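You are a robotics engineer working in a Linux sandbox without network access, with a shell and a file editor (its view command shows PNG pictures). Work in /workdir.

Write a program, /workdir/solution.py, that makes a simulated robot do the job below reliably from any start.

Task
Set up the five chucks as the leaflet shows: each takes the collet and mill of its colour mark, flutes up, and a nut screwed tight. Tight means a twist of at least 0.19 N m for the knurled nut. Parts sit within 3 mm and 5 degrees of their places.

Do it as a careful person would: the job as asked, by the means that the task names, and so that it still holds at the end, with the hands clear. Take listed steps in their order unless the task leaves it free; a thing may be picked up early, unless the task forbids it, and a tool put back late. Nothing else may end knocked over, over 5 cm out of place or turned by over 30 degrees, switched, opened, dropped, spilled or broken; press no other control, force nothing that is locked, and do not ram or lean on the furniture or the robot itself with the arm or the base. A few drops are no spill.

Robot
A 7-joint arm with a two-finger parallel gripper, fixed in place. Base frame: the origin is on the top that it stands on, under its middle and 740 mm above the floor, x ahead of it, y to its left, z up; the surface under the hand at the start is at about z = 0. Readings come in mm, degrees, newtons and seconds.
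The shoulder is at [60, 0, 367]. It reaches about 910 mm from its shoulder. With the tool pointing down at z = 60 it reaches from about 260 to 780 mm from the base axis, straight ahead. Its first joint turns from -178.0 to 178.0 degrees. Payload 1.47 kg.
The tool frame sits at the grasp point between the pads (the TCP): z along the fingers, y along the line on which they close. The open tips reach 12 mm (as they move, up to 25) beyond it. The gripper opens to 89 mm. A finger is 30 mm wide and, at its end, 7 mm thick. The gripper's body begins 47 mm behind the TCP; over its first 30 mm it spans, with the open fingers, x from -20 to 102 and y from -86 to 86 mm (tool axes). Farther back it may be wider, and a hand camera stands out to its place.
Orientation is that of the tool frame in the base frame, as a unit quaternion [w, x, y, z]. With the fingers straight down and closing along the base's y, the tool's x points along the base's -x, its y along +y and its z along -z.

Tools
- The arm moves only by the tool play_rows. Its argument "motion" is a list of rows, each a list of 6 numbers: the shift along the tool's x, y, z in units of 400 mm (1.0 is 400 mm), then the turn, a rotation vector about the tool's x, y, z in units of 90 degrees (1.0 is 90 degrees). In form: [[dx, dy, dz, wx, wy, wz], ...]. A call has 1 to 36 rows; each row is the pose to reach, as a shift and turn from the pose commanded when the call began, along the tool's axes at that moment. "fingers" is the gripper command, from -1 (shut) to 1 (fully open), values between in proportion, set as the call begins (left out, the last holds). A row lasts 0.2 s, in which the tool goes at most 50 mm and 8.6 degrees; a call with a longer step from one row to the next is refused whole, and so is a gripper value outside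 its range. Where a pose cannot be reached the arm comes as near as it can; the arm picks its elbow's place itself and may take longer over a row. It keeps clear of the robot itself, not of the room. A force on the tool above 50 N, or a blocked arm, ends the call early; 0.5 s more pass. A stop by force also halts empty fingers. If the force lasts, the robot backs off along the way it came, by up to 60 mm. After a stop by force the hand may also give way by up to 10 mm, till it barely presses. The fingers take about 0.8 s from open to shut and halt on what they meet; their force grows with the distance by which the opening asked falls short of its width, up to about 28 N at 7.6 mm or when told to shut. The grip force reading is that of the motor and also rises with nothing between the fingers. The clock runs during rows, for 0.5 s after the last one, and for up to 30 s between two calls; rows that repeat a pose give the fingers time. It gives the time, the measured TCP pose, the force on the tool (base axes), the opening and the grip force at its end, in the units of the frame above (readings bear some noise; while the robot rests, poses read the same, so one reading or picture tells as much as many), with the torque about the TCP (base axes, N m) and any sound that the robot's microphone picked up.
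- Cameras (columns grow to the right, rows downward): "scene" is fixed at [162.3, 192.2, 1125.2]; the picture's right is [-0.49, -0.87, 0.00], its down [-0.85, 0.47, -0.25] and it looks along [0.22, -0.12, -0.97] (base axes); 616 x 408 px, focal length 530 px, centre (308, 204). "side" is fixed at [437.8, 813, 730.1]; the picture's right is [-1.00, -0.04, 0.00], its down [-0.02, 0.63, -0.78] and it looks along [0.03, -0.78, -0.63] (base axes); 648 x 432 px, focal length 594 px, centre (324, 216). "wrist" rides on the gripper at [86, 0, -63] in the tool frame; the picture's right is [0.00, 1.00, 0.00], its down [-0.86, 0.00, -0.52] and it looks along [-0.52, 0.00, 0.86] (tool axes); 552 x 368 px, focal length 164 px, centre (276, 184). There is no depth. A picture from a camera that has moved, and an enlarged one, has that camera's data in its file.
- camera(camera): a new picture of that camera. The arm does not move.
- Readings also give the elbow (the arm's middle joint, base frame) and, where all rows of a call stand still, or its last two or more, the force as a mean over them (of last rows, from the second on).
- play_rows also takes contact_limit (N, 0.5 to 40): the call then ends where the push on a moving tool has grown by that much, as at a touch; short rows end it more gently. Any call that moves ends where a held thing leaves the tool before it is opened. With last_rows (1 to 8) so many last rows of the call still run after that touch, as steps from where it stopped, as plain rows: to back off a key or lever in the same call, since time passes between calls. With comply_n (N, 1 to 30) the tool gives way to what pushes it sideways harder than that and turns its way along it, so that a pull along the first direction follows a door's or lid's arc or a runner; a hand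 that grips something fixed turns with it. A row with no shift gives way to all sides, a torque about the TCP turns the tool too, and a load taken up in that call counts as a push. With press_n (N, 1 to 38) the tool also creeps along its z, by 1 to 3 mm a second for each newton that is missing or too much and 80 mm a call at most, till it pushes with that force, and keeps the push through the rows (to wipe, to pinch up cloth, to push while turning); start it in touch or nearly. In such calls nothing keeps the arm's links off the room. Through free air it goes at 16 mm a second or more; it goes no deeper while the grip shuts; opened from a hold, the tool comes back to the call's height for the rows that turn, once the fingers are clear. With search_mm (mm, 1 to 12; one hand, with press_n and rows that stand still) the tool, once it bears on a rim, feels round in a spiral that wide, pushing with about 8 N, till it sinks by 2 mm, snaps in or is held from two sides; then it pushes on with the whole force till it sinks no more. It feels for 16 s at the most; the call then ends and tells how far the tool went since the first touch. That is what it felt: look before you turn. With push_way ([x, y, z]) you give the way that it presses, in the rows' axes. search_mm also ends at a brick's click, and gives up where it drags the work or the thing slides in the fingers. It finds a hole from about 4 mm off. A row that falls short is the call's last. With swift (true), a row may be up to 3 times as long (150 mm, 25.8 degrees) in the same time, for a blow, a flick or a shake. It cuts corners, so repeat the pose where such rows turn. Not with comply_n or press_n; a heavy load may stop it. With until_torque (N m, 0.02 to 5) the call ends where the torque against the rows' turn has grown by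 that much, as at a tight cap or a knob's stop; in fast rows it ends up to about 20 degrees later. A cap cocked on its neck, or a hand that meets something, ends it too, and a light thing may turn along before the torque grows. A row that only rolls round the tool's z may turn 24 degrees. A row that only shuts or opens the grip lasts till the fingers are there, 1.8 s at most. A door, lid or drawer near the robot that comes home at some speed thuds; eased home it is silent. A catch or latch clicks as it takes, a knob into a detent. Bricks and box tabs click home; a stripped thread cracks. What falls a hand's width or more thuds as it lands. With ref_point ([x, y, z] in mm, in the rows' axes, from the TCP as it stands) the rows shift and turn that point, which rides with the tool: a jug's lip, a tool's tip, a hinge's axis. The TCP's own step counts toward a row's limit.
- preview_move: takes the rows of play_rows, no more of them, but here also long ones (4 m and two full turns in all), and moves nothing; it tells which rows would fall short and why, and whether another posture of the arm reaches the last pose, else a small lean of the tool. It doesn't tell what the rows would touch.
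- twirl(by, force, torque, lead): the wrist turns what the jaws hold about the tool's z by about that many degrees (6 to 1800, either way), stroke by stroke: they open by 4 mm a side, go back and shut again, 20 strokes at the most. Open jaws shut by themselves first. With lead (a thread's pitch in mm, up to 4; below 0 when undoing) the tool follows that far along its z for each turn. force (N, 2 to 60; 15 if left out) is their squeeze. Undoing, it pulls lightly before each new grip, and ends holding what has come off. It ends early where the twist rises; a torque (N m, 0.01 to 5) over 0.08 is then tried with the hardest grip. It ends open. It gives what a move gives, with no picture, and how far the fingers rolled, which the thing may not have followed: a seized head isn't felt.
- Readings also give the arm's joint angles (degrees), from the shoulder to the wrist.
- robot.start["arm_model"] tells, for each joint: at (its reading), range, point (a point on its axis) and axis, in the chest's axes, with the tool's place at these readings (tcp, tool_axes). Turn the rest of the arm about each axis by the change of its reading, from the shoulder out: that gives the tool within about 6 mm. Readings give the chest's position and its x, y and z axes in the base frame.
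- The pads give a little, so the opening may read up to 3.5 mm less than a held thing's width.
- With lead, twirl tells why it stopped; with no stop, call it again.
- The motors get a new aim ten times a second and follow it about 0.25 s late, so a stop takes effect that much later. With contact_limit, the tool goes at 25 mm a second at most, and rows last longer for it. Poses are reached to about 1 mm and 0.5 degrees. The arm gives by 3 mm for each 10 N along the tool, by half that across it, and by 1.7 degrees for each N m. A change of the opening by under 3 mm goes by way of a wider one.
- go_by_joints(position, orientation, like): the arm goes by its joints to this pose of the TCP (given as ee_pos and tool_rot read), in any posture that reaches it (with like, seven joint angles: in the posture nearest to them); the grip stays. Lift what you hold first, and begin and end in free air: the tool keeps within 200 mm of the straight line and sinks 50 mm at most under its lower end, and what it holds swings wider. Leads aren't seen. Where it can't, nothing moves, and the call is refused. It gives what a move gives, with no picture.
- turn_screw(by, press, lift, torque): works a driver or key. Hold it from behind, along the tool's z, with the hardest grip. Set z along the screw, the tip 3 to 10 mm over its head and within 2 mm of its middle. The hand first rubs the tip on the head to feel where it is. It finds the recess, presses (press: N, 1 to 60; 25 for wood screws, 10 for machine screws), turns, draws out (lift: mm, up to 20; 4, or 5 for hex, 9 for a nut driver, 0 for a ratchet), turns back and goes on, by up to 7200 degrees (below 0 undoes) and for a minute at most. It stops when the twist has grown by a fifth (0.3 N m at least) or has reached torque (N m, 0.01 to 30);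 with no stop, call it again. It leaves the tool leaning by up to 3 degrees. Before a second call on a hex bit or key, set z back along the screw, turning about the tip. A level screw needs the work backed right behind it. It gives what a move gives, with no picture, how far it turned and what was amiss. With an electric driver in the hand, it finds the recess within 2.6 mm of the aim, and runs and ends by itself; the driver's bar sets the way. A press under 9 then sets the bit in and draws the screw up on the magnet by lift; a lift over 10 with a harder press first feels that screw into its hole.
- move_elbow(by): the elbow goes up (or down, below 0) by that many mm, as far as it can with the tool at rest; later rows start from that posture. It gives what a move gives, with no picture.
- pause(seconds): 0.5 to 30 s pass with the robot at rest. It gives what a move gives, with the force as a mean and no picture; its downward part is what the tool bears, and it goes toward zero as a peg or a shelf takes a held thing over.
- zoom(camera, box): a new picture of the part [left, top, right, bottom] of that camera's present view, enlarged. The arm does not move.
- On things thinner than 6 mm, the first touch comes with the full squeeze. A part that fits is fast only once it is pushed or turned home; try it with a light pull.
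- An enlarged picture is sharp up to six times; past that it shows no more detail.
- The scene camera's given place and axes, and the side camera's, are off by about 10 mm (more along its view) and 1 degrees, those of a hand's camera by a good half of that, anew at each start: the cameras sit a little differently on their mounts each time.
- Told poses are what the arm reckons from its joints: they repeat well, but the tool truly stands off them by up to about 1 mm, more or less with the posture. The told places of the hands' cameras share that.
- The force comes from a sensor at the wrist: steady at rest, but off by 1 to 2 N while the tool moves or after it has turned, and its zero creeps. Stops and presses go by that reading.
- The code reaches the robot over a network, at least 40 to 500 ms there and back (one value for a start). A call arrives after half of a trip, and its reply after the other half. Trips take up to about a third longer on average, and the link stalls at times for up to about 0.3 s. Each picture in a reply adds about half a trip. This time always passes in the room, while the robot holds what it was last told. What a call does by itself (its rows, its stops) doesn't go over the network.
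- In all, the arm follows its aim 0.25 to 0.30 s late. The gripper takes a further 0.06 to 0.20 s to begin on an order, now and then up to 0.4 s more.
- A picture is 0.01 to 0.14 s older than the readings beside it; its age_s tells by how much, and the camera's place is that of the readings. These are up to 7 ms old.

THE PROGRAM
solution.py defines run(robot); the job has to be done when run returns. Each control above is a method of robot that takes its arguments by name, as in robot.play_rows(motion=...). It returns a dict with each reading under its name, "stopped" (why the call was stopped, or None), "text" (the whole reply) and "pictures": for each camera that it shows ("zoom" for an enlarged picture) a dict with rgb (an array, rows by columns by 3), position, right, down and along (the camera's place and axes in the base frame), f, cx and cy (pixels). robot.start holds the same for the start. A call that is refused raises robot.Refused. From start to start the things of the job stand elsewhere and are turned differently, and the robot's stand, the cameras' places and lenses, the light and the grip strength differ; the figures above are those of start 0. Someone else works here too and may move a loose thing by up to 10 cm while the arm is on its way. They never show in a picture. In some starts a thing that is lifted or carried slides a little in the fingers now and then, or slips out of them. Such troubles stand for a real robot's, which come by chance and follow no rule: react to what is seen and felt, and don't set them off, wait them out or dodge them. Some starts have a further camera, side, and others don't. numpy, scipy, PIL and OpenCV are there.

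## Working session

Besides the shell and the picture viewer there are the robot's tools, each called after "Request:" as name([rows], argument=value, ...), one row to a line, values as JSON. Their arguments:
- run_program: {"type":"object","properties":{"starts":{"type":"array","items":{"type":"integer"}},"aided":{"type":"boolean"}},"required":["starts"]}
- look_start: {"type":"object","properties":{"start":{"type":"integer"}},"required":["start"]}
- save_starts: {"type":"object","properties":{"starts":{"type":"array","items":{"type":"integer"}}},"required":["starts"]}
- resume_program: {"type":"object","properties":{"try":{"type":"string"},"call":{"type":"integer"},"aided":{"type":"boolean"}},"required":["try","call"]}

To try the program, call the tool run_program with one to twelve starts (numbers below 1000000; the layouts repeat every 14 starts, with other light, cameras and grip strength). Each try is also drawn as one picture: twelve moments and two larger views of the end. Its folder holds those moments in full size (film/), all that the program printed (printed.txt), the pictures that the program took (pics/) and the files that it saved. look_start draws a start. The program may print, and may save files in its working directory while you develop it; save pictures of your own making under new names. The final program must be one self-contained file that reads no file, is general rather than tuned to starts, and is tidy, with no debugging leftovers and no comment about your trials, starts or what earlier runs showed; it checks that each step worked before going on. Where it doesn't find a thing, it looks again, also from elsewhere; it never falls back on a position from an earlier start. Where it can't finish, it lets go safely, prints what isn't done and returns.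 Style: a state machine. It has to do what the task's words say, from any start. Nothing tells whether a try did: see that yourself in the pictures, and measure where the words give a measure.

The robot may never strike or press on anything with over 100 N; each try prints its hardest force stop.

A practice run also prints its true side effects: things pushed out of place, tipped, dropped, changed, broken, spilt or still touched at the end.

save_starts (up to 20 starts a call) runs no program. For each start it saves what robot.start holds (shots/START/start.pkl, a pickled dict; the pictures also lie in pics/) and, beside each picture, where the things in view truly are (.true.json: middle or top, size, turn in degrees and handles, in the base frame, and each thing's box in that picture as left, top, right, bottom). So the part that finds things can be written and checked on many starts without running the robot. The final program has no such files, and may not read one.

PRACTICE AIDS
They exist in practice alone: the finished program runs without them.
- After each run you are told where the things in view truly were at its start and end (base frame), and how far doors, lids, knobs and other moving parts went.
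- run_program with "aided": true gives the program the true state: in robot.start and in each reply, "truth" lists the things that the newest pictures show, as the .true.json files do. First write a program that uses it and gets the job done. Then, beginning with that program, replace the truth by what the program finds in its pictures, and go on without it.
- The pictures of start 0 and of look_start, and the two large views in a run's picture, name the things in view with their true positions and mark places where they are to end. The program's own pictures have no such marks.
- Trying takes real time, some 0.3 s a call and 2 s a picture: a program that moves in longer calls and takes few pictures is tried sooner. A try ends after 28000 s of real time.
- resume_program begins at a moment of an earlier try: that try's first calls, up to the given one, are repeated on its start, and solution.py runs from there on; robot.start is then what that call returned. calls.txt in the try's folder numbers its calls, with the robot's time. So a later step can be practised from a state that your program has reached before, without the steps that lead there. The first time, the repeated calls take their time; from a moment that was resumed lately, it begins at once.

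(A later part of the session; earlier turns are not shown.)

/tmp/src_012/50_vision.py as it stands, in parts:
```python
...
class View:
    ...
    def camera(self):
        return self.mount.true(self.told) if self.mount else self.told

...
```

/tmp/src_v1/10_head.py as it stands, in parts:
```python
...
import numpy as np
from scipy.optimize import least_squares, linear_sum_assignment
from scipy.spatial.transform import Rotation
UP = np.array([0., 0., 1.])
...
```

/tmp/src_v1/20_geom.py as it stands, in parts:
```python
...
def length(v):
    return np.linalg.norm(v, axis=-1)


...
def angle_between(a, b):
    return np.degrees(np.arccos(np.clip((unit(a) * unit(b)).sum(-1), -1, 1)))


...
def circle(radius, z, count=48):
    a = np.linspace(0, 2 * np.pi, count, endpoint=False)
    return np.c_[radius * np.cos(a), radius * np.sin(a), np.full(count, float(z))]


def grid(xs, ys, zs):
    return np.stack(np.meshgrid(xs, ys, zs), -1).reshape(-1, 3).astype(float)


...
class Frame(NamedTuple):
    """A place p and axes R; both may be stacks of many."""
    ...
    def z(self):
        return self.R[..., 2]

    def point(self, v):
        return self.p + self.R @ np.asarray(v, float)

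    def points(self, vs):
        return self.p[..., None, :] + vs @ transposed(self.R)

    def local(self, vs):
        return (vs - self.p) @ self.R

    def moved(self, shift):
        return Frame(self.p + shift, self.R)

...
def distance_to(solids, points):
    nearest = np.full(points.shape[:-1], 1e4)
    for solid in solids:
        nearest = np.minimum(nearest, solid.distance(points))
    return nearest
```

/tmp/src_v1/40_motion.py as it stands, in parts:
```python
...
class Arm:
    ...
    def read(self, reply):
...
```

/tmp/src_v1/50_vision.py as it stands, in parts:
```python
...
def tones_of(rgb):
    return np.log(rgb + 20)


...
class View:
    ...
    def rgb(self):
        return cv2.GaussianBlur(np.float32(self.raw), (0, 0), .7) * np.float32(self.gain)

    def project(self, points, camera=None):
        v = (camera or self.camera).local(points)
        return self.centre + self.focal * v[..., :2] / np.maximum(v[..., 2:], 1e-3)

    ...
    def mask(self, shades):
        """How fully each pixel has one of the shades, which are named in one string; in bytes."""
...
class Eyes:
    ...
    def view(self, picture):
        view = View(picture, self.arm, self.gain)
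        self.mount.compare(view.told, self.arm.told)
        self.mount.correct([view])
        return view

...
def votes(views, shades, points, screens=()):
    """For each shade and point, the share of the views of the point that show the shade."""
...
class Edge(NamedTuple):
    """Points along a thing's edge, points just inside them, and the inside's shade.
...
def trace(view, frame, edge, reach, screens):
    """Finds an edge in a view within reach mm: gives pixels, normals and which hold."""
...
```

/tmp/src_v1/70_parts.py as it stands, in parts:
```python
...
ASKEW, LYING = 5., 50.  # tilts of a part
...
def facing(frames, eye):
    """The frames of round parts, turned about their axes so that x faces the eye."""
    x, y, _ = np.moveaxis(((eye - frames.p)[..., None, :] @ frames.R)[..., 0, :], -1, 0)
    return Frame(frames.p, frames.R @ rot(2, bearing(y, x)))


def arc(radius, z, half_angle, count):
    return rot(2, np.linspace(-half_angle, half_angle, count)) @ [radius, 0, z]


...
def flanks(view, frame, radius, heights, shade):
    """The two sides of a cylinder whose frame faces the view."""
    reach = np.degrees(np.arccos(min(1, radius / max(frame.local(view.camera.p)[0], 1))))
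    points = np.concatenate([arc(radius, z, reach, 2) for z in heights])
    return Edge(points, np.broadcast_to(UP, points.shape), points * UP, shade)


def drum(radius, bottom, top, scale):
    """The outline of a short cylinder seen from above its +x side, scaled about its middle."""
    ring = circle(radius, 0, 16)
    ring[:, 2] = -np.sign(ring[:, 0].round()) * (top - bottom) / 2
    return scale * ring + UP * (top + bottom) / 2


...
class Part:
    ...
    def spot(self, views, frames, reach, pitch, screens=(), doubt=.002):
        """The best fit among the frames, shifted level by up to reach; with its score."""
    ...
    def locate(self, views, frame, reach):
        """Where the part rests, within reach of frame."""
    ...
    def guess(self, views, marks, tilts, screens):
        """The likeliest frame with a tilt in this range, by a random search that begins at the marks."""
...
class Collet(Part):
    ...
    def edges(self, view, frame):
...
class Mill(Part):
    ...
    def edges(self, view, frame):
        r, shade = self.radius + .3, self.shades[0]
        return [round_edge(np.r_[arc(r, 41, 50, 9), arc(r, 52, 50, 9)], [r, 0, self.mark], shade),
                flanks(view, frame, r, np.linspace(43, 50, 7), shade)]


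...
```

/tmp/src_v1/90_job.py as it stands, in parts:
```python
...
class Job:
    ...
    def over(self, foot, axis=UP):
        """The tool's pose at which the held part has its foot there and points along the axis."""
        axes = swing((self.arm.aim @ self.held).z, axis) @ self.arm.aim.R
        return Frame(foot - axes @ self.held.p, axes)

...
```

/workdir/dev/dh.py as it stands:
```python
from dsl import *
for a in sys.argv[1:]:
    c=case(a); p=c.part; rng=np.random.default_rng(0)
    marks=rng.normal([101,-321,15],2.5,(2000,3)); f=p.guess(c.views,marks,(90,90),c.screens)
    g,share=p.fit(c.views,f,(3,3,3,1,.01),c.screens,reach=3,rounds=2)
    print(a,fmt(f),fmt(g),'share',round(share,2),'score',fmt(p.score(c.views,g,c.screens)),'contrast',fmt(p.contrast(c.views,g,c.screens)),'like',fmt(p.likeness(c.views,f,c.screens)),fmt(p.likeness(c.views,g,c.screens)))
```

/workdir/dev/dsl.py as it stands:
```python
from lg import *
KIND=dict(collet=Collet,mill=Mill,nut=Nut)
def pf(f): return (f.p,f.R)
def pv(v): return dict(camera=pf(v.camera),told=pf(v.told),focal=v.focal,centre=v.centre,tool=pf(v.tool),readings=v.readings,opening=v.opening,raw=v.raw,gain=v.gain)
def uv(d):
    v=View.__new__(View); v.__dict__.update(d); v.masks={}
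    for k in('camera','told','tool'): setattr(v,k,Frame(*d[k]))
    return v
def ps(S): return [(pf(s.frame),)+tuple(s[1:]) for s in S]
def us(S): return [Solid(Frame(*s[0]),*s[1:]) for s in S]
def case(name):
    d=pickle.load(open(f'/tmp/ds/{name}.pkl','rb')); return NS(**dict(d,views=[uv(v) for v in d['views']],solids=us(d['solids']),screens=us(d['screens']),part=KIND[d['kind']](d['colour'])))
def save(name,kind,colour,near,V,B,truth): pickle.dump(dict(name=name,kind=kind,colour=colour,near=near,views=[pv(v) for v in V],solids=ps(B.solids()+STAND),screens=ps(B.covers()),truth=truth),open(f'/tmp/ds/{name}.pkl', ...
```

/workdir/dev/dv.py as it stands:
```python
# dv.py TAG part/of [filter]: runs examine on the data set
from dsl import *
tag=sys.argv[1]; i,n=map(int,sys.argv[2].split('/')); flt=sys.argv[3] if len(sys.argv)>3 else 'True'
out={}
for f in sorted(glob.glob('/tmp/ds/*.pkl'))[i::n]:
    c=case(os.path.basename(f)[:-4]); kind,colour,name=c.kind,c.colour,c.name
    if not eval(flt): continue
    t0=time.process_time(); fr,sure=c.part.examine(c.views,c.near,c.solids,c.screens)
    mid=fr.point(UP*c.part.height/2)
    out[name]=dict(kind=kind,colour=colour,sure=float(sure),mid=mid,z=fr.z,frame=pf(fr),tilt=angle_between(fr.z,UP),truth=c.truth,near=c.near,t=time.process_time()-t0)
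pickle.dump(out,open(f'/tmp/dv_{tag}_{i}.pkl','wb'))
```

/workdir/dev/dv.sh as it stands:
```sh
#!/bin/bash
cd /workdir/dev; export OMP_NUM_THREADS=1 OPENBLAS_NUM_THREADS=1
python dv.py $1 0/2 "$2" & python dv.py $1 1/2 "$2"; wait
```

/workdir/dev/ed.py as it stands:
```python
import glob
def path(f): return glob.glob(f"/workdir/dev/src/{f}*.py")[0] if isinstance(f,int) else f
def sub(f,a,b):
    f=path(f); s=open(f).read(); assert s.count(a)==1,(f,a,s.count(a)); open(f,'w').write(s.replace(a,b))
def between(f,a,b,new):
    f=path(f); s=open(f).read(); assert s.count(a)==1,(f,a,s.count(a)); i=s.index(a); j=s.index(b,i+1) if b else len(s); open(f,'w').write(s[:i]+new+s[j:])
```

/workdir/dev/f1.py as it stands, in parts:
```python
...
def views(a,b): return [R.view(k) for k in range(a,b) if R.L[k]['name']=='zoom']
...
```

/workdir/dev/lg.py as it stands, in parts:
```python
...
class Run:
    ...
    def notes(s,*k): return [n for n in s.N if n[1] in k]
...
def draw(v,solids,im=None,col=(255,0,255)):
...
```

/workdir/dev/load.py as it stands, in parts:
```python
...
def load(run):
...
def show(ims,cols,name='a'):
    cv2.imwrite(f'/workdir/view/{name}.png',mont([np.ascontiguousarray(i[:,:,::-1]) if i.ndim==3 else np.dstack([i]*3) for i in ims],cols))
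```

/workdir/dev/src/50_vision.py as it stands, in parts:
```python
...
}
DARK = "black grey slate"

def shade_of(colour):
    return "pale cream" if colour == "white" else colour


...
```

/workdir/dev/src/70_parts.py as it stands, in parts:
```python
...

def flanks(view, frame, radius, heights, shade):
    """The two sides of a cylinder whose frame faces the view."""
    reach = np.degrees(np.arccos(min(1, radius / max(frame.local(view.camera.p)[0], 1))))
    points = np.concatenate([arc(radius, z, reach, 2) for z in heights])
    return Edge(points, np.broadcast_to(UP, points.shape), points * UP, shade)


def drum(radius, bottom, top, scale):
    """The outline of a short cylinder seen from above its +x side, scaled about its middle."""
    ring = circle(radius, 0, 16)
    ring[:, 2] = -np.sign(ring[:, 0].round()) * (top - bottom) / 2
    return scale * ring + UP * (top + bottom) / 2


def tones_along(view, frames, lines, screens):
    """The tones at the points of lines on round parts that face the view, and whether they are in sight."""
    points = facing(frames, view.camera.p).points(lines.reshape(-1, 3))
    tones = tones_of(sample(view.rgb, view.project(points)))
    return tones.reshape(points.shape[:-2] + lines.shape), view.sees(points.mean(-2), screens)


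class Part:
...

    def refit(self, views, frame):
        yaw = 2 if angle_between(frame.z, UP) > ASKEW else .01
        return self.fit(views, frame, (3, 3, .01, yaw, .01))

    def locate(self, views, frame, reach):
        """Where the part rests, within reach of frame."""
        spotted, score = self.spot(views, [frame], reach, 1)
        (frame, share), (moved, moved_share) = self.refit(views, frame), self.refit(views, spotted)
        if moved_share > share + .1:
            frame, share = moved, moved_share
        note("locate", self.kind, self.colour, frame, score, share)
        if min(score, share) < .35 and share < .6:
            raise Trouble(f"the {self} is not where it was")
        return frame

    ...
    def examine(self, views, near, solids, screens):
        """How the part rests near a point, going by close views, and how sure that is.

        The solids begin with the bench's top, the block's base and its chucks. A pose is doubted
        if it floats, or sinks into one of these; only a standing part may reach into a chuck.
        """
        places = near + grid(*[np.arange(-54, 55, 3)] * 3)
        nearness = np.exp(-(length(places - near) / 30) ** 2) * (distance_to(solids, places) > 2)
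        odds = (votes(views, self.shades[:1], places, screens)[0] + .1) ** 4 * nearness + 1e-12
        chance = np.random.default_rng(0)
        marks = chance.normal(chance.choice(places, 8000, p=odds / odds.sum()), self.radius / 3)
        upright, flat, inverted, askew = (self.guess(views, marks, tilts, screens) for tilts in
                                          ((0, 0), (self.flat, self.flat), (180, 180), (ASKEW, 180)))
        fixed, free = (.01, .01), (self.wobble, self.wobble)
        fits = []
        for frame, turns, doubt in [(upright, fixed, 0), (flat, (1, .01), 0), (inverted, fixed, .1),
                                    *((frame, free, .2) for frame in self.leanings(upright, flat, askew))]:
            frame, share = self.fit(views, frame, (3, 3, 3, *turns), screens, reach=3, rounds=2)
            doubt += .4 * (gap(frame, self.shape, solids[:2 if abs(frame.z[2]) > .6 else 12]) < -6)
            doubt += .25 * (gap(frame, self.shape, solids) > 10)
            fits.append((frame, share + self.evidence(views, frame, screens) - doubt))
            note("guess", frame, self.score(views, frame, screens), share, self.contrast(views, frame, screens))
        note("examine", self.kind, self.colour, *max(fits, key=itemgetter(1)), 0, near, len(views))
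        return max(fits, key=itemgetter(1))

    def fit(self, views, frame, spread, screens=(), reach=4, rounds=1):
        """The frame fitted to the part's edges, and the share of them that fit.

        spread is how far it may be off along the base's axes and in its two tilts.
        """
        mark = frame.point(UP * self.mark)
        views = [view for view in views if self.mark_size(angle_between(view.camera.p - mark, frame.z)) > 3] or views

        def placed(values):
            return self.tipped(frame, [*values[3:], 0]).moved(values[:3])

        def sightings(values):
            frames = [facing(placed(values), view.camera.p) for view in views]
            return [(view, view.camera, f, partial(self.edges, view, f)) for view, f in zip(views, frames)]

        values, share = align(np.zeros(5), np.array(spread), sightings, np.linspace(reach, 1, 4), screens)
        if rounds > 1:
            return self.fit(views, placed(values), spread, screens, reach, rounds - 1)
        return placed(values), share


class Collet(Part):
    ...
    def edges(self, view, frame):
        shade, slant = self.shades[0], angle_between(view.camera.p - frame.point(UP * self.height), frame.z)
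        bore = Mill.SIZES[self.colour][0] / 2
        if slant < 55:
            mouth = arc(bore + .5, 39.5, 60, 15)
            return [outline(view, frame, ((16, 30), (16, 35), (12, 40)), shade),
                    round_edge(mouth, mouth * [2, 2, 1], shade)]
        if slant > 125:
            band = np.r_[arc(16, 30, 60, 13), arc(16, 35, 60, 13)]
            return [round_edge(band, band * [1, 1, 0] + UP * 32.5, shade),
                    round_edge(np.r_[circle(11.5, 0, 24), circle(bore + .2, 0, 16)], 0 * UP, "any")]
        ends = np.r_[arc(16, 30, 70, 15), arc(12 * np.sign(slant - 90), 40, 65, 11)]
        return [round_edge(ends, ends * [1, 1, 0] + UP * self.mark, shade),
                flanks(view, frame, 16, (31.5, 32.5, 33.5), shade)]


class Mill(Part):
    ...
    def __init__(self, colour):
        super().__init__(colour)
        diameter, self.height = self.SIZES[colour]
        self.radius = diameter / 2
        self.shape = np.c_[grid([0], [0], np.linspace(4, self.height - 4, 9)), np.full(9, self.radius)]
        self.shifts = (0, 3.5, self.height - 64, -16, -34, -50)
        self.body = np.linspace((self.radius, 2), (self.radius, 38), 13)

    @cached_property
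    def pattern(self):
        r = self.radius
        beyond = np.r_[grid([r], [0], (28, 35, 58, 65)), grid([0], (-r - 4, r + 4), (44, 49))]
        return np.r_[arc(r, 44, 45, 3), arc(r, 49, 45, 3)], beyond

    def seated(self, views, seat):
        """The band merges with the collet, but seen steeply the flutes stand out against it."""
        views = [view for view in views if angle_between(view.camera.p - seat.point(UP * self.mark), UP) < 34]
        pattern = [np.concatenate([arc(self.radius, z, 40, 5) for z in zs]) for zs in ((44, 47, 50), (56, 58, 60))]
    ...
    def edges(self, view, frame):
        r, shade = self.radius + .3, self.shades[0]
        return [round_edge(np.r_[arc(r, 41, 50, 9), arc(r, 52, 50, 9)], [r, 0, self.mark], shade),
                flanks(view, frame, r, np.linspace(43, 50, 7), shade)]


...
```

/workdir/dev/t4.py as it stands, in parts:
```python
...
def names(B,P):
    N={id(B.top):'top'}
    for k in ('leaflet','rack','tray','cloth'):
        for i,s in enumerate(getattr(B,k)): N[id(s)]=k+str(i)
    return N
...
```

```bash
cd /workdir/dev; head -31 src/10_head.py; python - <<'E'
from ed import *
sub(70,'''        odds = (votes(views, self.shades[:1], places, screens)[0] + .1) ** 4 * nearness + 1e-12
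''','''        shown = votes(views, self.shades[:1], places, screens).reshape([len(steps)] * 3)
        standing_out = shown - minimum_filter(shown, int(self.radius / 1.5) + 5)
        odds = (standing_out.ravel() + .1) ** 4 * nearness + 1e-12
''')
sub(70,'''        places = near + grid(*[np.arange(-54, 55, 3)] * 3)
''','''        steps = np.arange(-54, 55, 3)
        places = near + grid(steps, steps, steps)
''')
sub(10,'from scipy.optimize','from scipy.ndimage import minimum_filter\nfrom scipy.optimize')
E
cat > /tmp/T <<'E'
029_212_310 029_212_317 029_212_460 021_170_498 021_170_511 021_170_556
E
./dv.sh a "name in open('/tmp/T').read()"; python dr2.py base a; python dr2.py a
```

```text
"""Sets up five collet chucks: all collets, then all mills, then all nuts.

The wrist camera surveys the bench and is calibrated on the block's labels.
Every grasp and route is planned against a model of the arm and the bench,
and each step is checked by sight or touch before the next one begins.
Lengths are in mm and angles in degrees, in the base frame unless stated.
"""
from collections import defaultdict
from copy import copy
from enum import Enum, auto
from functools import cached_property, lru_cache, partial
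from itertools import product
from operator import attrgetter, itemgetter
from typing import Callable, NamedTuple

import cv2
import numpy as np
from scipy.optimize import least_squares, linear_sum_assignment
from scipy.spatial.transform import Rotation

UP = np.array([0., 0., 1.])


class Trouble(Exception):
    """A step did not go as planned."""


class NoWay(Trouble):
    """A move was not begun, as no way was found for it."""


base {'miss': 5, 'weakfalse': 1} t 6.0
a {'FALSE': 1, 'miss': 4, 'weakfalse': 1} t 5.2
021_170_556 mill white [('miss', 0.52), ('FALSE', 0.78)] [71.0, -327.0, 23.0] 90 ([94, -342, 15], 90, 41)
a {'FALSE': 1, 'miss': 4, 'weakfalse': 1} t 5.2
021_170_498 mill white [('miss', 0.53)] [41.0, -314.0, 25.0] 90 ([70, -334, 15], 90, 21)
021_170_511 mill white [('weakfalse', 0.57)] [115.0, -333.0, 6.0] 90 ([94, -342, 15], 90, 13)
021_170_556 mill white [('FALSE', 0.78)] [71.0, -327.0, 23.0] 90 ([94, -342, 15], 90, 41)
029_212_310 mill white [('miss', 0.4)] [144.0, -321.0, 3.0] 90 ([106, -320, 15], 90.0, 33)
029_212_317 mill white [('miss', 0.5)] [116.0, -338.0, 7.0] 90 ([106, -320, 15], 90.0, 40)
029_212_460 mill white [('miss', 0.2)] [151.0, -241.0, 63.0] 130 ([106, -320, 15], 90.0, 55)
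```

```bash
cd /workdir/dev; cat > dw.py <<'E'
# dw.py TAG names...: draws results of the data set
from dsl import *
res={**pickle.load(open(f'/tmp/dv_{sys.argv[1]}_0.pkl','rb')),**pickle.load(open(f'/tmp/dv_{sys.argv[1]}_1.pkl','rb'))}; ims=[]; S=300
for a in sys.argv[2:]:
    c=case(a); p=c.part; F=Frame(*res[a]['frame']); m=np.array(c.truth['centre'],float) if c.truth else res[a]['mid']
    for k in range(3):
        if k>=len(c.views): ims.append(np.zeros((S,S,3),np.uint8)); continue
        v=c.views[k]; u=v.project(m); K=S/2/((75 if p.kind=='mill' else 45)*v.focal/length(v.camera.p-m)); M=np.array([[K,0,S/2-K*u[0]],[0,K,S/2-K*u[1]]])
        im=cv2.warpAffine(v.rgb.clip(0,255).astype(np.uint8),M,(S,S),flags=cv2.INTER_CUBIC); f=facing(F,v.camera.p)
        for e in p.edges(v,f):
            px,nr,seen,found,sc=trace(v,f,e,1,()); pr=v.project(f.points(e.points)); miss=((pr-px)*nr).sum(1)
            for q,fo,mi in zip(pr*K+M[:,2],found,miss): cv2.circle(im,tuple(np.int32(q.round())),1,(255,0,0) if not fo else (0,255,0) if abs(mi)<max(1,.35*sc) else (255,255,0),-1)
        ims.append(im)
    ims.append(cv2.warpAffine(v.mask(p.shades[0]),M,(S,S)))
show(ims,4)
E
./py dw.py a 021_170_498 021_170_511 021_170_556 029_212_310
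```

```text
(no output)
```

View /workdir/view/a.png

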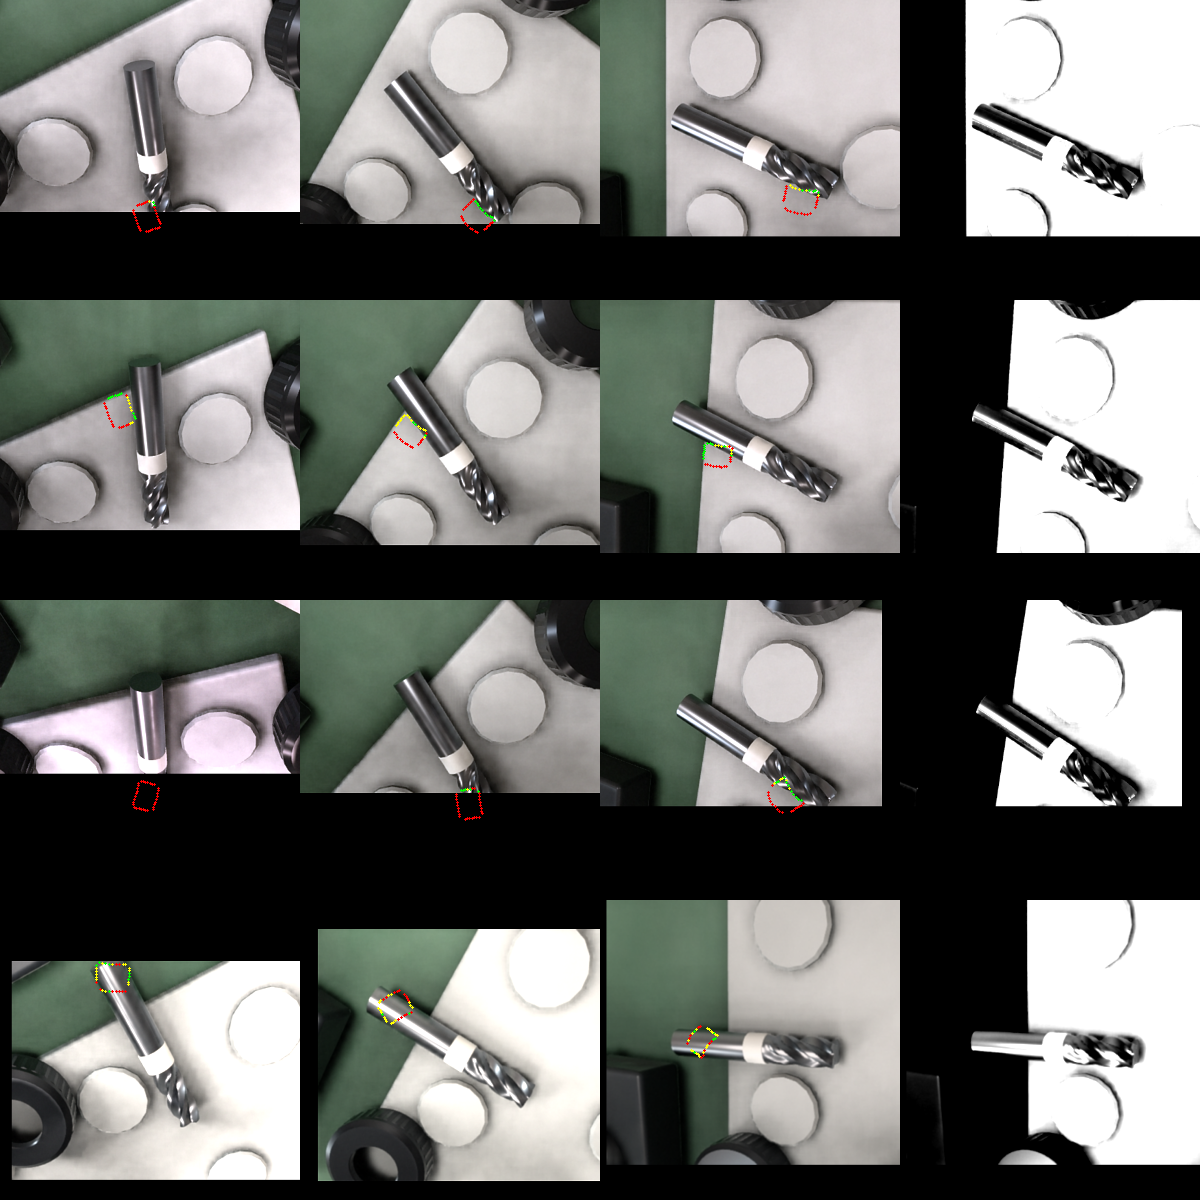

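```bash
cd /workdir/dev; cat > dx.py <<'E'
from dsl import *
ims=[]
for a in sys.argv[1:]:
    c=case(a.split(':')[0]); v=c.views[int(a.split(':')[1])]
    t=tones_of(v.rgb); w=t[...,0]-t[...,2]; m=v.mask('pale cream')>200
    ims+=[cv2.resize(v.raw,(330,220),interpolation=cv2.INTER_AREA),cv2.resize(np.uint8(np.clip(128+(w-np.median(w[m]))*1280,0,255)),(330,220),interpolation=cv2.INTER_NEAREST)]
show(ims,4)
E
./py dx.py 021_170_498:0 021_170_498:2 029_212_310:0 029_212_310:2 023_181_284:0 023_181_284:2 014_126_276:1 027_190_228:1 023_185_750:1 020_154_509:1
```

```text
(no output)
```

View /workdir/view/a.png

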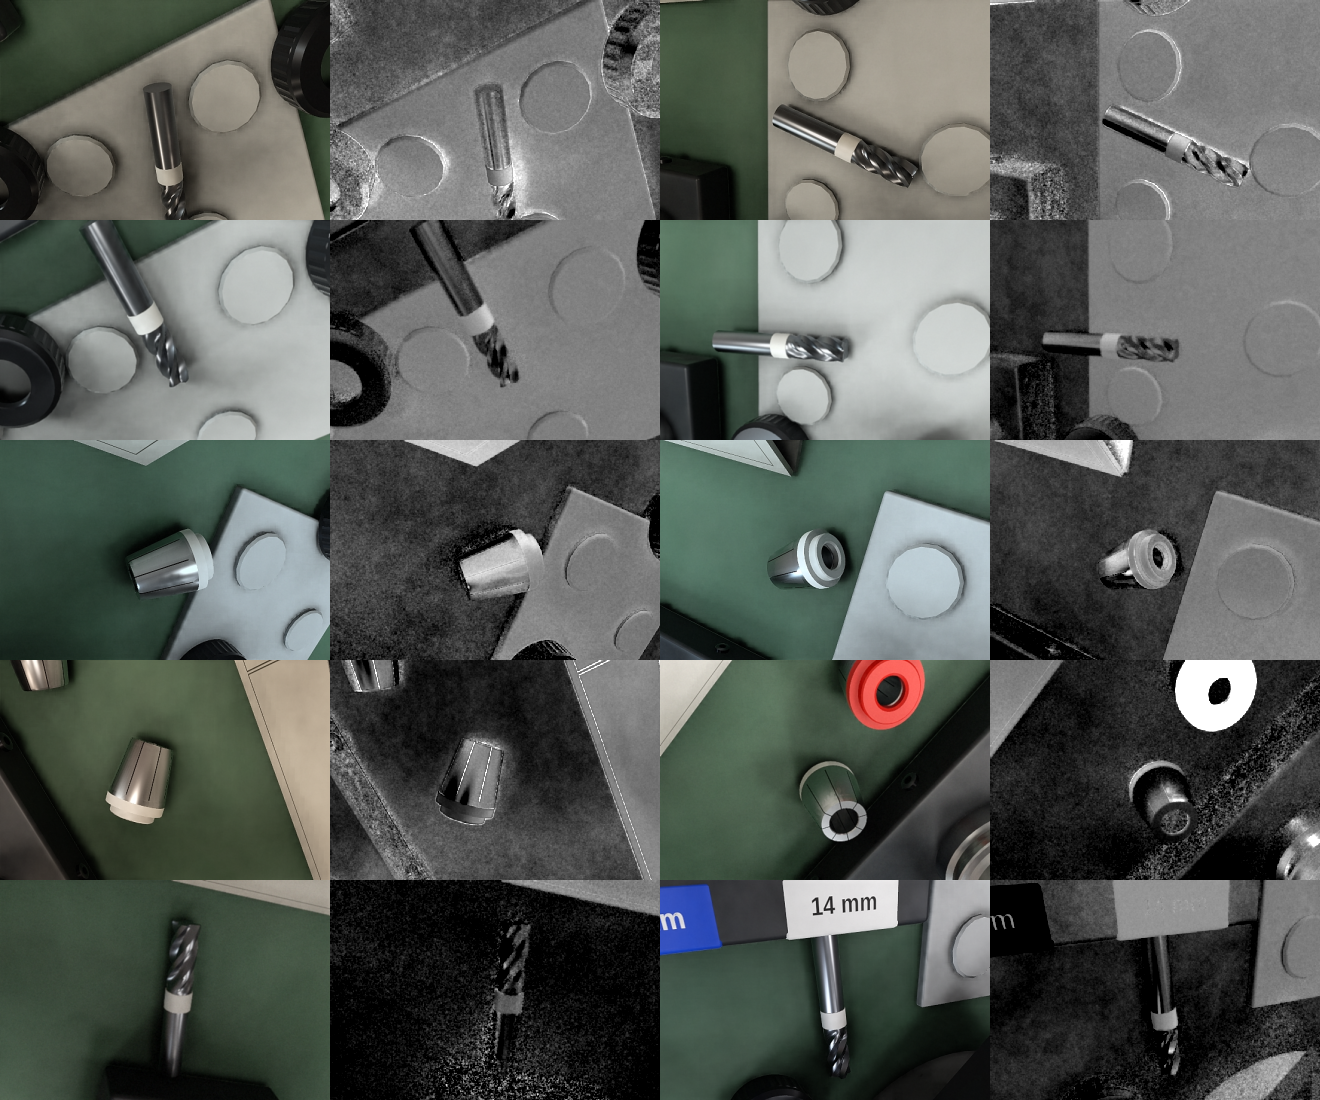

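```bash
cd /workdir/dev; python - <<'E'
from ed import *
between(70,'''        nearness = np.exp(-(length(places - near) / 30) ** 2)''','''        fixed, free = (.01, .01)''','''        room = distance_to(solids, places)
        shown = votes(views, self.shades[:1], places, screens).reshape([len(steps)] * 3)
        standing_out = shown - minimum_filter(shown, int(self.radius / 1.5) + 5)
        odds = (standing_out.ravel() + .1) ** 4 * np.exp(-(length(places - near) / 40) ** 2) * (room > 2)
        anywhere, low = draw(places, odds, 8000), draw(places, odds * (room < self.radius + 3), 40000)
        upright, inverted, askew = (self.guess(views, anywhere, tilts, screens)
                                    for tilts in ((0, 0), (180, 180), (ASKEW, 180)))
        flat = self.guess(views, np.r_[anywhere, low], (self.flat, self.flat), screens)
''')
sub(70,'''def tones_along(''','''def scatter(places, odds, count):
    """Random points round the places, the more of them the better a place's odds."""
    chance, odds = np.random.default_rng(0), odds + 1e-12
    return chance.normal(chance.choice(places, count, p=odds / odds.sum()), 2)


def tones_along(''')
s=open(path(70)).read().replace('draw(places','scatter(places'); open(path(70),'w').write(s)
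between(70,'def flanks(','def drum(','''def flanks(view, frame, rings, shade):
    """The two sides of a stack of rings whose frame faces the view."""
    reach = np.degrees(np.arccos(min(1, rings[0][0] / max(frame.local(view.camera.p)[0], 1))))
    points = np.concatenate([arc(radius, z, reach, 2) for radius, z in rings])
    return Edge(points, np.broadcast_to(UP, points.shape), points * UP, shade)


''')
sub(70,'flanks(view, frame, 16, (31.5, 32.5, 33.5), shade)]','flanks(view, frame, np.linspace((16, 31.5), (16, 33.5), 3), shade), *self.bare_sides(view, frame)]')
sub(70,'flanks(view, frame, r, np.linspace(43, 50, 7), shade)]','flanks(view, frame, np.linspace((r, 43), (r, 50), 7), shade), *self.bare_sides(view, frame)]')
sub(70,'''    def fit(self, views, frame, spread''','''    def bare_sides(self, view, frame):
        """The edges of the steel body, which is in no hole if the part has fallen over."""
        return [flanks(view, frame, self.body, "any")] if abs(frame.z[2]) < .6 else []

    def fit(self, views, frame, spread''')
E
grep -n "flanks(" src/*.py; ./dv.sh a "name in open('/tmp/T').read()"; python dr2.py base a; ./py dh.py 029_212_310 029_212_317 029_212_338 029_212_460
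```

```text
src/70_parts.py:28:def flanks(view, frame, rings, shade):
src/70_parts.py:268:        return [flanks(view, frame, self.body, "any")] if abs(frame.z[2]) < .6 else []
src/70_parts.py:315:                flanks(view, frame, np.linspace((16, 31.5), (16, 33.5), 3), shade), *self.bare_sides(view, frame)]
src/70_parts.py:362:                flanks(view, frame, np.linspace((r, 43), (r, 50), 7), shade), *self.bare_sides(view, frame)]
base {'miss': 5, 'weakfalse': 1} t 6.0
a {'hit': 1, 'miss': 3, 'weakfalse': 2} t 8.9
021_170_498 mill white [('miss', 0.1), ('hit', 0.99)] [69.0, -334.0, 15.0] 90 ([70, -334, 15], 90, 21)
021_170_556 mill white [('miss', 0.52), ('weakfalse', 0.61)] [73.0, -324.0, 14.0] 90 ([94, -342, 15], 90, 41)
029_212_310 <[148.4, -322.8, 13.1] z[-1.0, 0.01, 0.0]> <[148.0, -323.2, 13.9] z[-1.0, 0.04, 0.0]> share 0.35 score 0.27 contrast 0.20000000298023224 like 0.87 0.47
029_212_317 <[147.2, -323.1, 14.4] z[-1.0, 0.0, 0.0]> <[148.0, -323.5, 14.2] z[-1.0, 0.05, -0.0]> share 0.37 score 0.48 contrast 0.15000000596046448 like 0.97 0.59
029_212_338 <[148.2, -319.1, 12.2] z[-1.0, -0.03, 0.0]> <[147.9, -320.7, 13.7] z[-1.0, -0.01, 0.0]> share 0.53 score 0.55 contrast 0.30000001192092896 like 1.09 0.97
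029_212_460 <[148.3, -319.3, 15.4] z[-1.0, -0.04, 0.0]> <[147.7, -319.9, 14.0] z[-1.0, -0.03, 0.0]> share 0.59 score 0.32 contrast 0.38999998569488525 like 0.95 0.86
```

```bash
cd /workdir/dev; cp /tmp/src_v1/*.py src/; python - <<'E'
from ed import *
sub(50,'''    @cached_property
    def past_hand(self):''','''    def without_ground(self, shades, point):
        """A copy in which an even area of the shades does not count if it is broader than a part at the point."""
        view, mask = copy(self), self.mask(shades)
        radius = 12 * self.focal / length(point - self.camera.p)
        slope = np.hypot(*np.gradient(cv2.GaussianBlur(tones_of(self.rgb).mean(-1), (0, 0), 1.2)))
        even = (mask > 100) & (slope < .003 + 2 * np.median(slope))
        core = cv2.distanceTransform(np.uint8(even), cv2.DIST_L2, 5) > radius
        view.masks = {shades: mask * (cv2.distanceTransform(np.uint8(~core), cv2.DIST_L2, 5) > radius + 3)}
        return view

    @cached_property
    def past_hand(self):''')
E
cat > dx.py <<'E'
from dsl import *
ims=[]
for a in sys.argv[1:]:
    c=case(a.split(':')[0]); v=c.views[int(a.split(':')[1])]; sh=c.part.shades[0]
    m=v.without_ground(sh,c.near).mask(sh)
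    ims+=[cv2.resize(v.raw,(330,220),interpolation=cv2.INTER_AREA),cv2.resize(np.dstack([m,m,np.maximum(m,v.mask(sh)//2)]),(330,220),interpolation=cv2.INTER_AREA)]
show(ims,4)
E
./py dx.py 021_170_498:0 021_170_498:2 029_212_310:0 029_212_310:2 023_181_284:0 023_181_284:2 014_126_276:1 021_170_511:1 023_185_750:1 020_154_509:1
```

```text
(no output)
```

View /workdir/view/a.png

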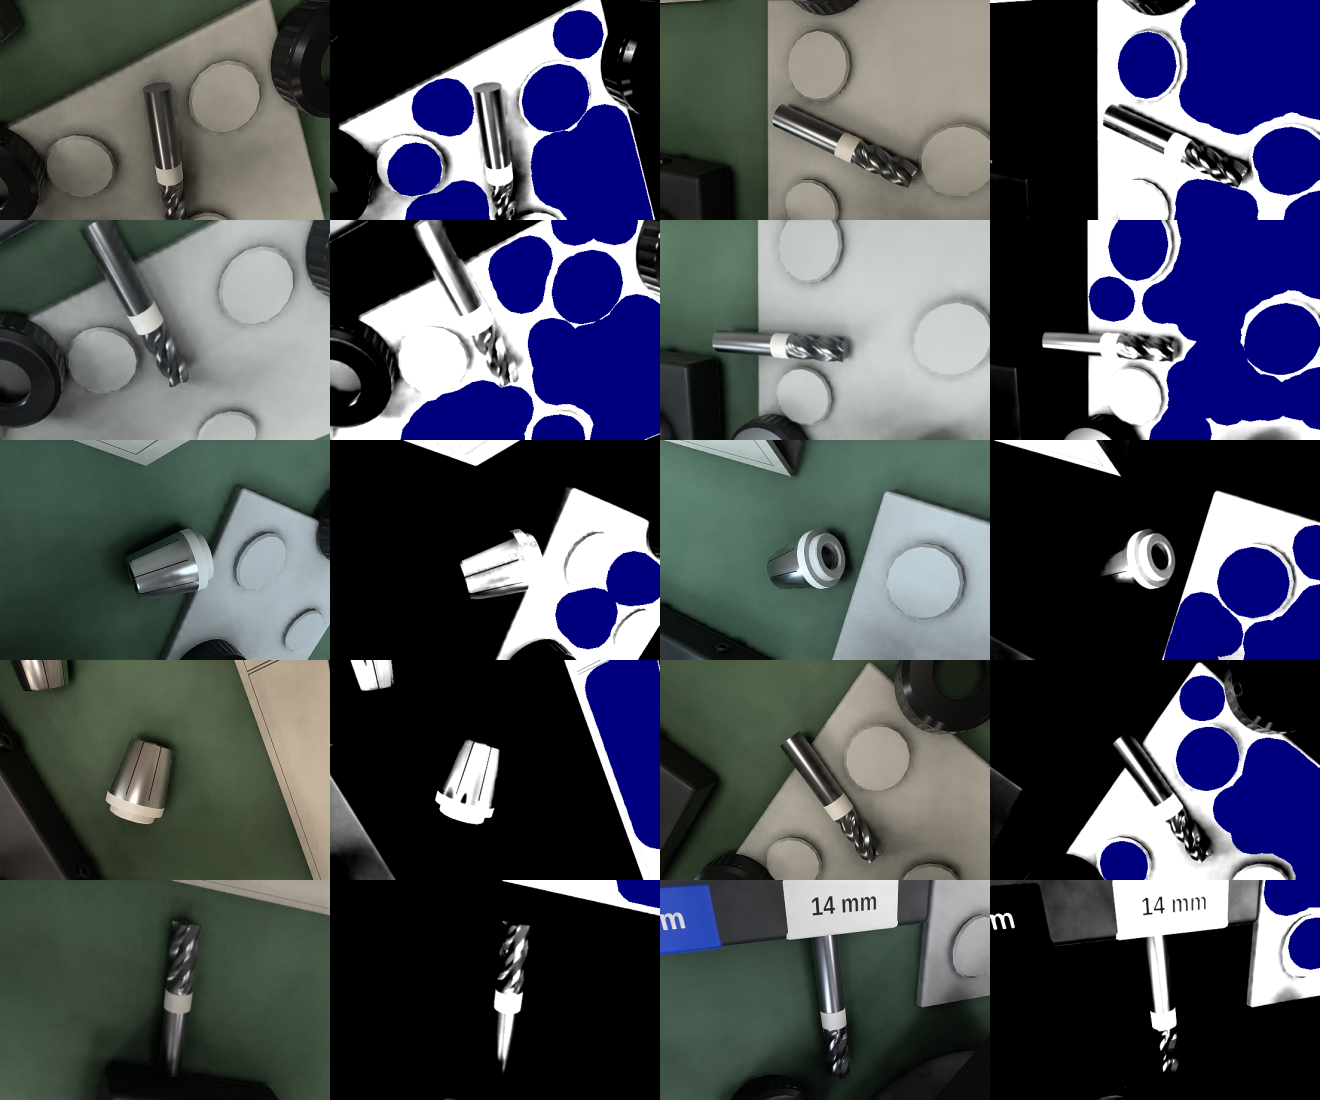

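```bash
cd /workdir/dev; python - <<'E'
from ed import *
between(50,'    def without_ground(','    @cached_property\n    def past_hand','''    def without_ground(self, shades, point):
        """A copy in which the shades count only where they are lighter than the ground round a part at the point."""
        view, red = copy(self), self.rgb[..., 0]
        radius = min(int(30 * self.focal / length(point - self.camera.p)), 120)
        ground = cv2.medianBlur(self.raw[..., 0].copy(), 2 * radius + 1) * np.ravel(self.gain)[0]
        view.masks = {shades: np.uint8(self.mask(shades) * np.interp(red / (ground + 1), (.98, 1.1), (0, 1)))}
        return view

''')
E
./py dx.py 021_170_498:0 021_170_498:2 029_212_310:0 029_212_310:2 023_181_284:0 023_181_284:2 029_212_317:0 021_170_511:1 029_212_317:1 020_154_509:1
```

```text
(no output)
```

View /workdir/view/a.png

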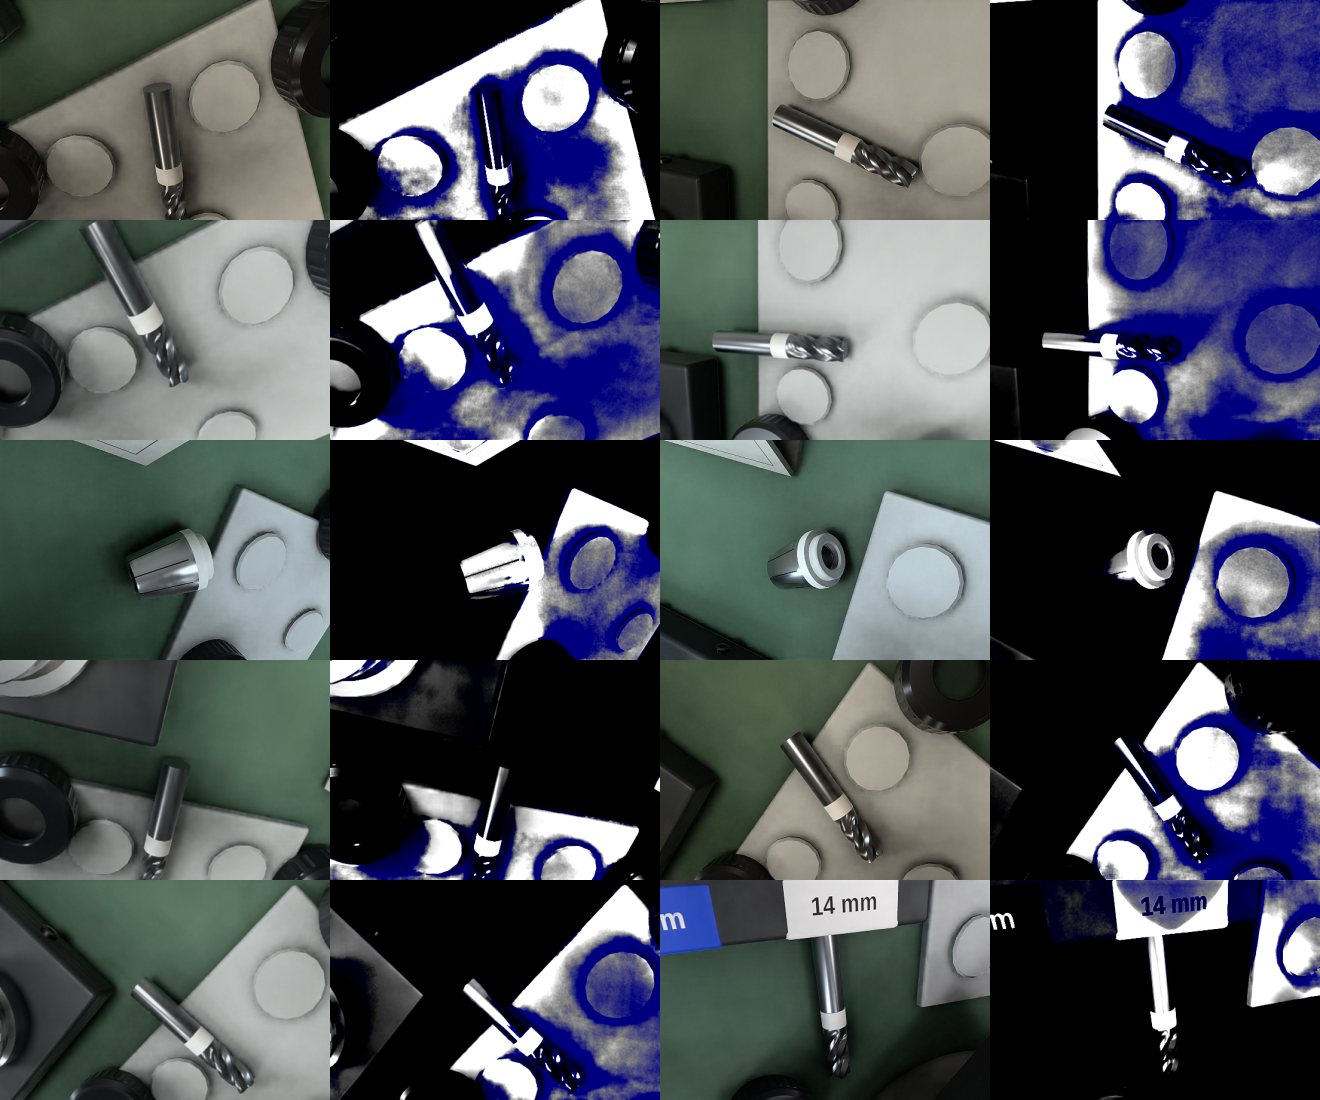

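```bash
cd /workdir/dev; python - <<'E'
from ed import *
sub(70,'''        places = near + grid(*[np.arange(-54, 55, 3)] * 3)
''','''        views = self.set_off(views, near)
        places = near + grid(*[np.arange(-54, 55, 3)] * 3)
''')
sub(70,'''    def refit(self, views, frame):
        yaw''','''    def set_off(self, views, point):
        """The views, prepared such that a white part at the point stands out even from a pale ground."""
        return [view.without_ground(self.shades[0], point) for view in views] if self.shades == [PALE] else views

    def refit(self, views, frame):
        yaw''')
sub(50,'''DARK = "black grey slate"''','''DARK, PALE = "black grey slate", "pale cream"''')
sub(50,'''return "pale cream" if''','''return PALE if''')
E
./dv.sh a "name in open('/tmp/T').read()"; python dr2.py base a
```

```text
base {'miss': 5, 'weakfalse': 1} t 6.0
a {'hit': 5, 'miss': 1} t 6.2
021_170_498 mill white [('miss', 0.1), ('hit', 1.09)] [69.0, -334.0, 15.0] 90 ([70, -334, 15], 90, 21)
021_170_511 mill white [('weakfalse', 0.55), ('hit', 1.08)] [93.0, -342.0, 15.0] 90 ([94, -342, 15], 90, 13)
029_212_310 mill white [('miss', -0.01), ('hit', 1.12)] [105.0, -321.0, 14.0] 90 ([106, -320, 15], 90.0, 33)
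029_212_317 mill white [('miss', 0.2), ('hit', 1.0)] [105.0, -321.0, 14.0] 90 ([106, -320, 15], 90.0, 40)
029_212_460 mill white [('miss', 0.36), ('hit', 1.28)] [105.0, -321.0, 14.0] 90 ([106, -320, 15], 90.0, 55)
```

```bash
cd /workdir/dev; ./dv.sh a "colour=='white' and kind!='nut'"; python dr2.py base a
cat > dl.py <<'E'
# locate on logged approaches of white parts, with and without set_off
from dsl import *
for s in sys.argv[1:]:
    try: R=Run(s)
    except Exception: continue
    for n in R.notes('locate'):
        if n[3]!='white' or n[2]=='nut': continue
        p=KIND[n[2]](n[3]); v=R.view(n[0]-1); out=[]; start=n[4].moved(np.array([2,-1.5,0]))
        for V in ([v],[v.without_ground(p.shades[0],start.point(UP*p.mark))]):
            del NOTES[:]
            try: p.locate(V,start,15); ok=1
            except Trouble: ok=0
            m=NOTES[-1]; out.append((ok,m[4],m[5],m[6]))
        (a,fa,sa,ha),(b,fb,sb,hb)=out
        print(s[:3]+s[9:],n[0],n[2],round(angle_between(fa.z,UP)),a,b,'%.1f %.2f %.2f %.2f %.2f'%(length(fa.p-fb.p),sa,sb,ha,hb))
E
runs=$(ls /workdir/runs/*/log.pkl | awk -F/ '{print $4}' | awk -F_ '$1>=14'); export OMP_NUM_THREADS=1; echo $runs | xargs -n 40 -P2 python dl.py > /tmp/dl.txt; wc -l /tmp/dl.txt; awk '$5!=$6 || ($5==1 && $7>0.7)' /tmp/dl.txt; awk '$5==1{k=$3 ($4>50);n[k]++;a[k]+=$8;b[k]+=$9;c[k]+=$10;d[k]+=$11}END{for(k in n)print k,n[k],a[k]/n[k],b[k]/n[k],c[k]/n[k],d[k]/n[k]}' /tmp/dl.txt
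```

```text
base {'FALSE': 1, 'hit': 41, 'miss': 7, 'none': 78, 'weakfalse': 3} t 4.5
a {'FALSE': 1, 'hit': 48, 'miss': 2, 'none': 78, 'weakfalse': 1} t 5.3
021_170_454 mill white [('weakfalse', 0.55), ('none', 0.44)] [124.0, -223.0, 49.0] 127 None
021_170_498 mill white [('miss', 0.1), ('hit', 1.09)] [69.0, -334.0, 15.0] 90 ([70, -334, 15], 90, 21)
021_170_511 mill white [('weakfalse', 0.55), ('hit', 1.08)] [93.0, -342.0, 15.0] 90 ([94, -342, 15], 90, 13)
021_170_639 mill white [('weakfalse', 0.64), ('none', 0.4)] [526.0, -410.0, 46.0] 90 None
021_170_870 mill white [('none', 0.26), ('weakfalse', 0.67)] [523.0, -577.0, 39.0] 90 None
023_181_240 collet white [('none', 0.17), ('hit', 1.13)] [151.0, -334.0, 15.0] 82 ([152, -335, 14], 82, 70)
027_190_228 collet white [('miss', 0.4), ('hit', 1.04)] [330.0, -300.0, 20.0] 180 ([329, -301, 20], 180, 10)
029_212_310 mill white [('miss', -0.01), ('hit', 1.12)] [105.0, -321.0, 14.0] 90 ([106, -320, 15], 90.0, 33)
029_212_317 mill white [('miss', 0.2), ('hit', 1.0)] [105.0, -321.0, 14.0] 90 ([106, -320, 15], 90.0, 40)
029_212_460 mill white [('miss', 0.36), ('hit', 1.28)] [105.0, -321.0, 14.0] 90 ([106, -320, 15], 90.0, 55)
134 /tmp/dl.txt
collet0 57 0.993684 0.99807 0.967193 0.965789
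collet1 11 0.868182 0.872727 0.934545 0.933636
mill0 55 0.851091 0.771636 0.872364 0.717091
mill1 10 0.863 0.896 0.78 0.78
```

```bash
cd /workdir/dev; python - <<'E'
from ed import *
between(50,'    def without_ground(','    @cached_property\n    def past_hand','''    def without_ground(self, shades, point):
        """A copy in which, on a ground of these shades, only what is lighter counts; a part is at the point."""
        view, mask, level = copy(self), self.mask(shades), self.rgb[..., 0] / 2
        radius = min(int(30 * self.focal / length(point - self.camera.p)), 120)
        ground = cv2.medianBlur(cv2.convertScaleAbs(level * (mask > 50)), 2 * radius + 1)
        view.masks = {shades: np.uint8(mask * np.interp(level / (ground + .5), (.98, 1.1), (0, 1)))}
        return view

''')
sub(70,'''        spotted, score = self.spot(views, [frame], reach, 1)
''','''        views = self.set_off(views, frame.p)
        spotted, score = self.spot(views, [frame], reach, 1)
''')
E
sed -i 's/for V in (\[v\],\[v.without_ground(p.shades\[0\],start.point(UP\*p.mark))\]):/for so in (lambda a,b:a,p.set_off):\n            p.set_off=so; V=[v]/' dl.py
runs=$(ls /workdir/runs/*/log.pkl | awk -F/ '{print $4}' | awk -F_ '$1>=14'); export OMP_NUM_THREADS=1; echo $runs | xargs -n 40 -P2 python dl.py > /tmp/dl.txt; wc -l /tmp/dl.txt; awk '$5!=$6 || ($5==1 && $7>0.7)' /tmp/dl.txt; awk '$5==1{k=$3 ($4>50);n[k]++;a[k]+=$8;b[k]+=$9;c[k]+=$10;d[k]+=$11}END{for(k in n)print k,n[k],a[k]/n[k],b[k]/n[k],c[k]/n[k],d[k]/n[k]}' /tmp/dl.txt;  ./dv.sh a "name in open('/tmp/T').read()"; python dr2.py base a
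```

```text
134 /tmp/dl.txt
collet0 57 0.993684 0.993684 0.967193 0.967193
collet1 11 0.868182 0.867273 0.934545 0.931818
mill0 55 0.851091 0.851091 0.872364 0.872364
mill1 10 0.863 0.863 0.78 0.78
base {'miss': 5, 'weakfalse': 1} t 6.0
a {'hit': 5, 'miss': 1} t 5.1
021_170_498 mill white [('miss', 0.1), ('hit', 1.09)] [69.0, -334.0, 15.0] 90 ([70, -334, 15], 90, 21)
021_170_511 mill white [('weakfalse', 0.55), ('hit', 1.08)] [93.0, -342.0, 15.0] 90 ([94, -342, 15], 90, 13)
029_212_310 mill white [('miss', -0.01), ('hit', 1.11)] [105.0, -321.0, 14.0] 90 ([106, -320, 15], 90.0, 33)
029_212_317 mill white [('miss', 0.2), ('hit', 1.04)] [105.0, -321.0, 14.0] 90 ([106, -320, 15], 90.0, 40)
029_212_460 mill white [('miss', 0.36), ('hit', 1.27)] [105.0, -321.0, 14.0] 90 ([106, -320, 15], 90.0, 55)
```

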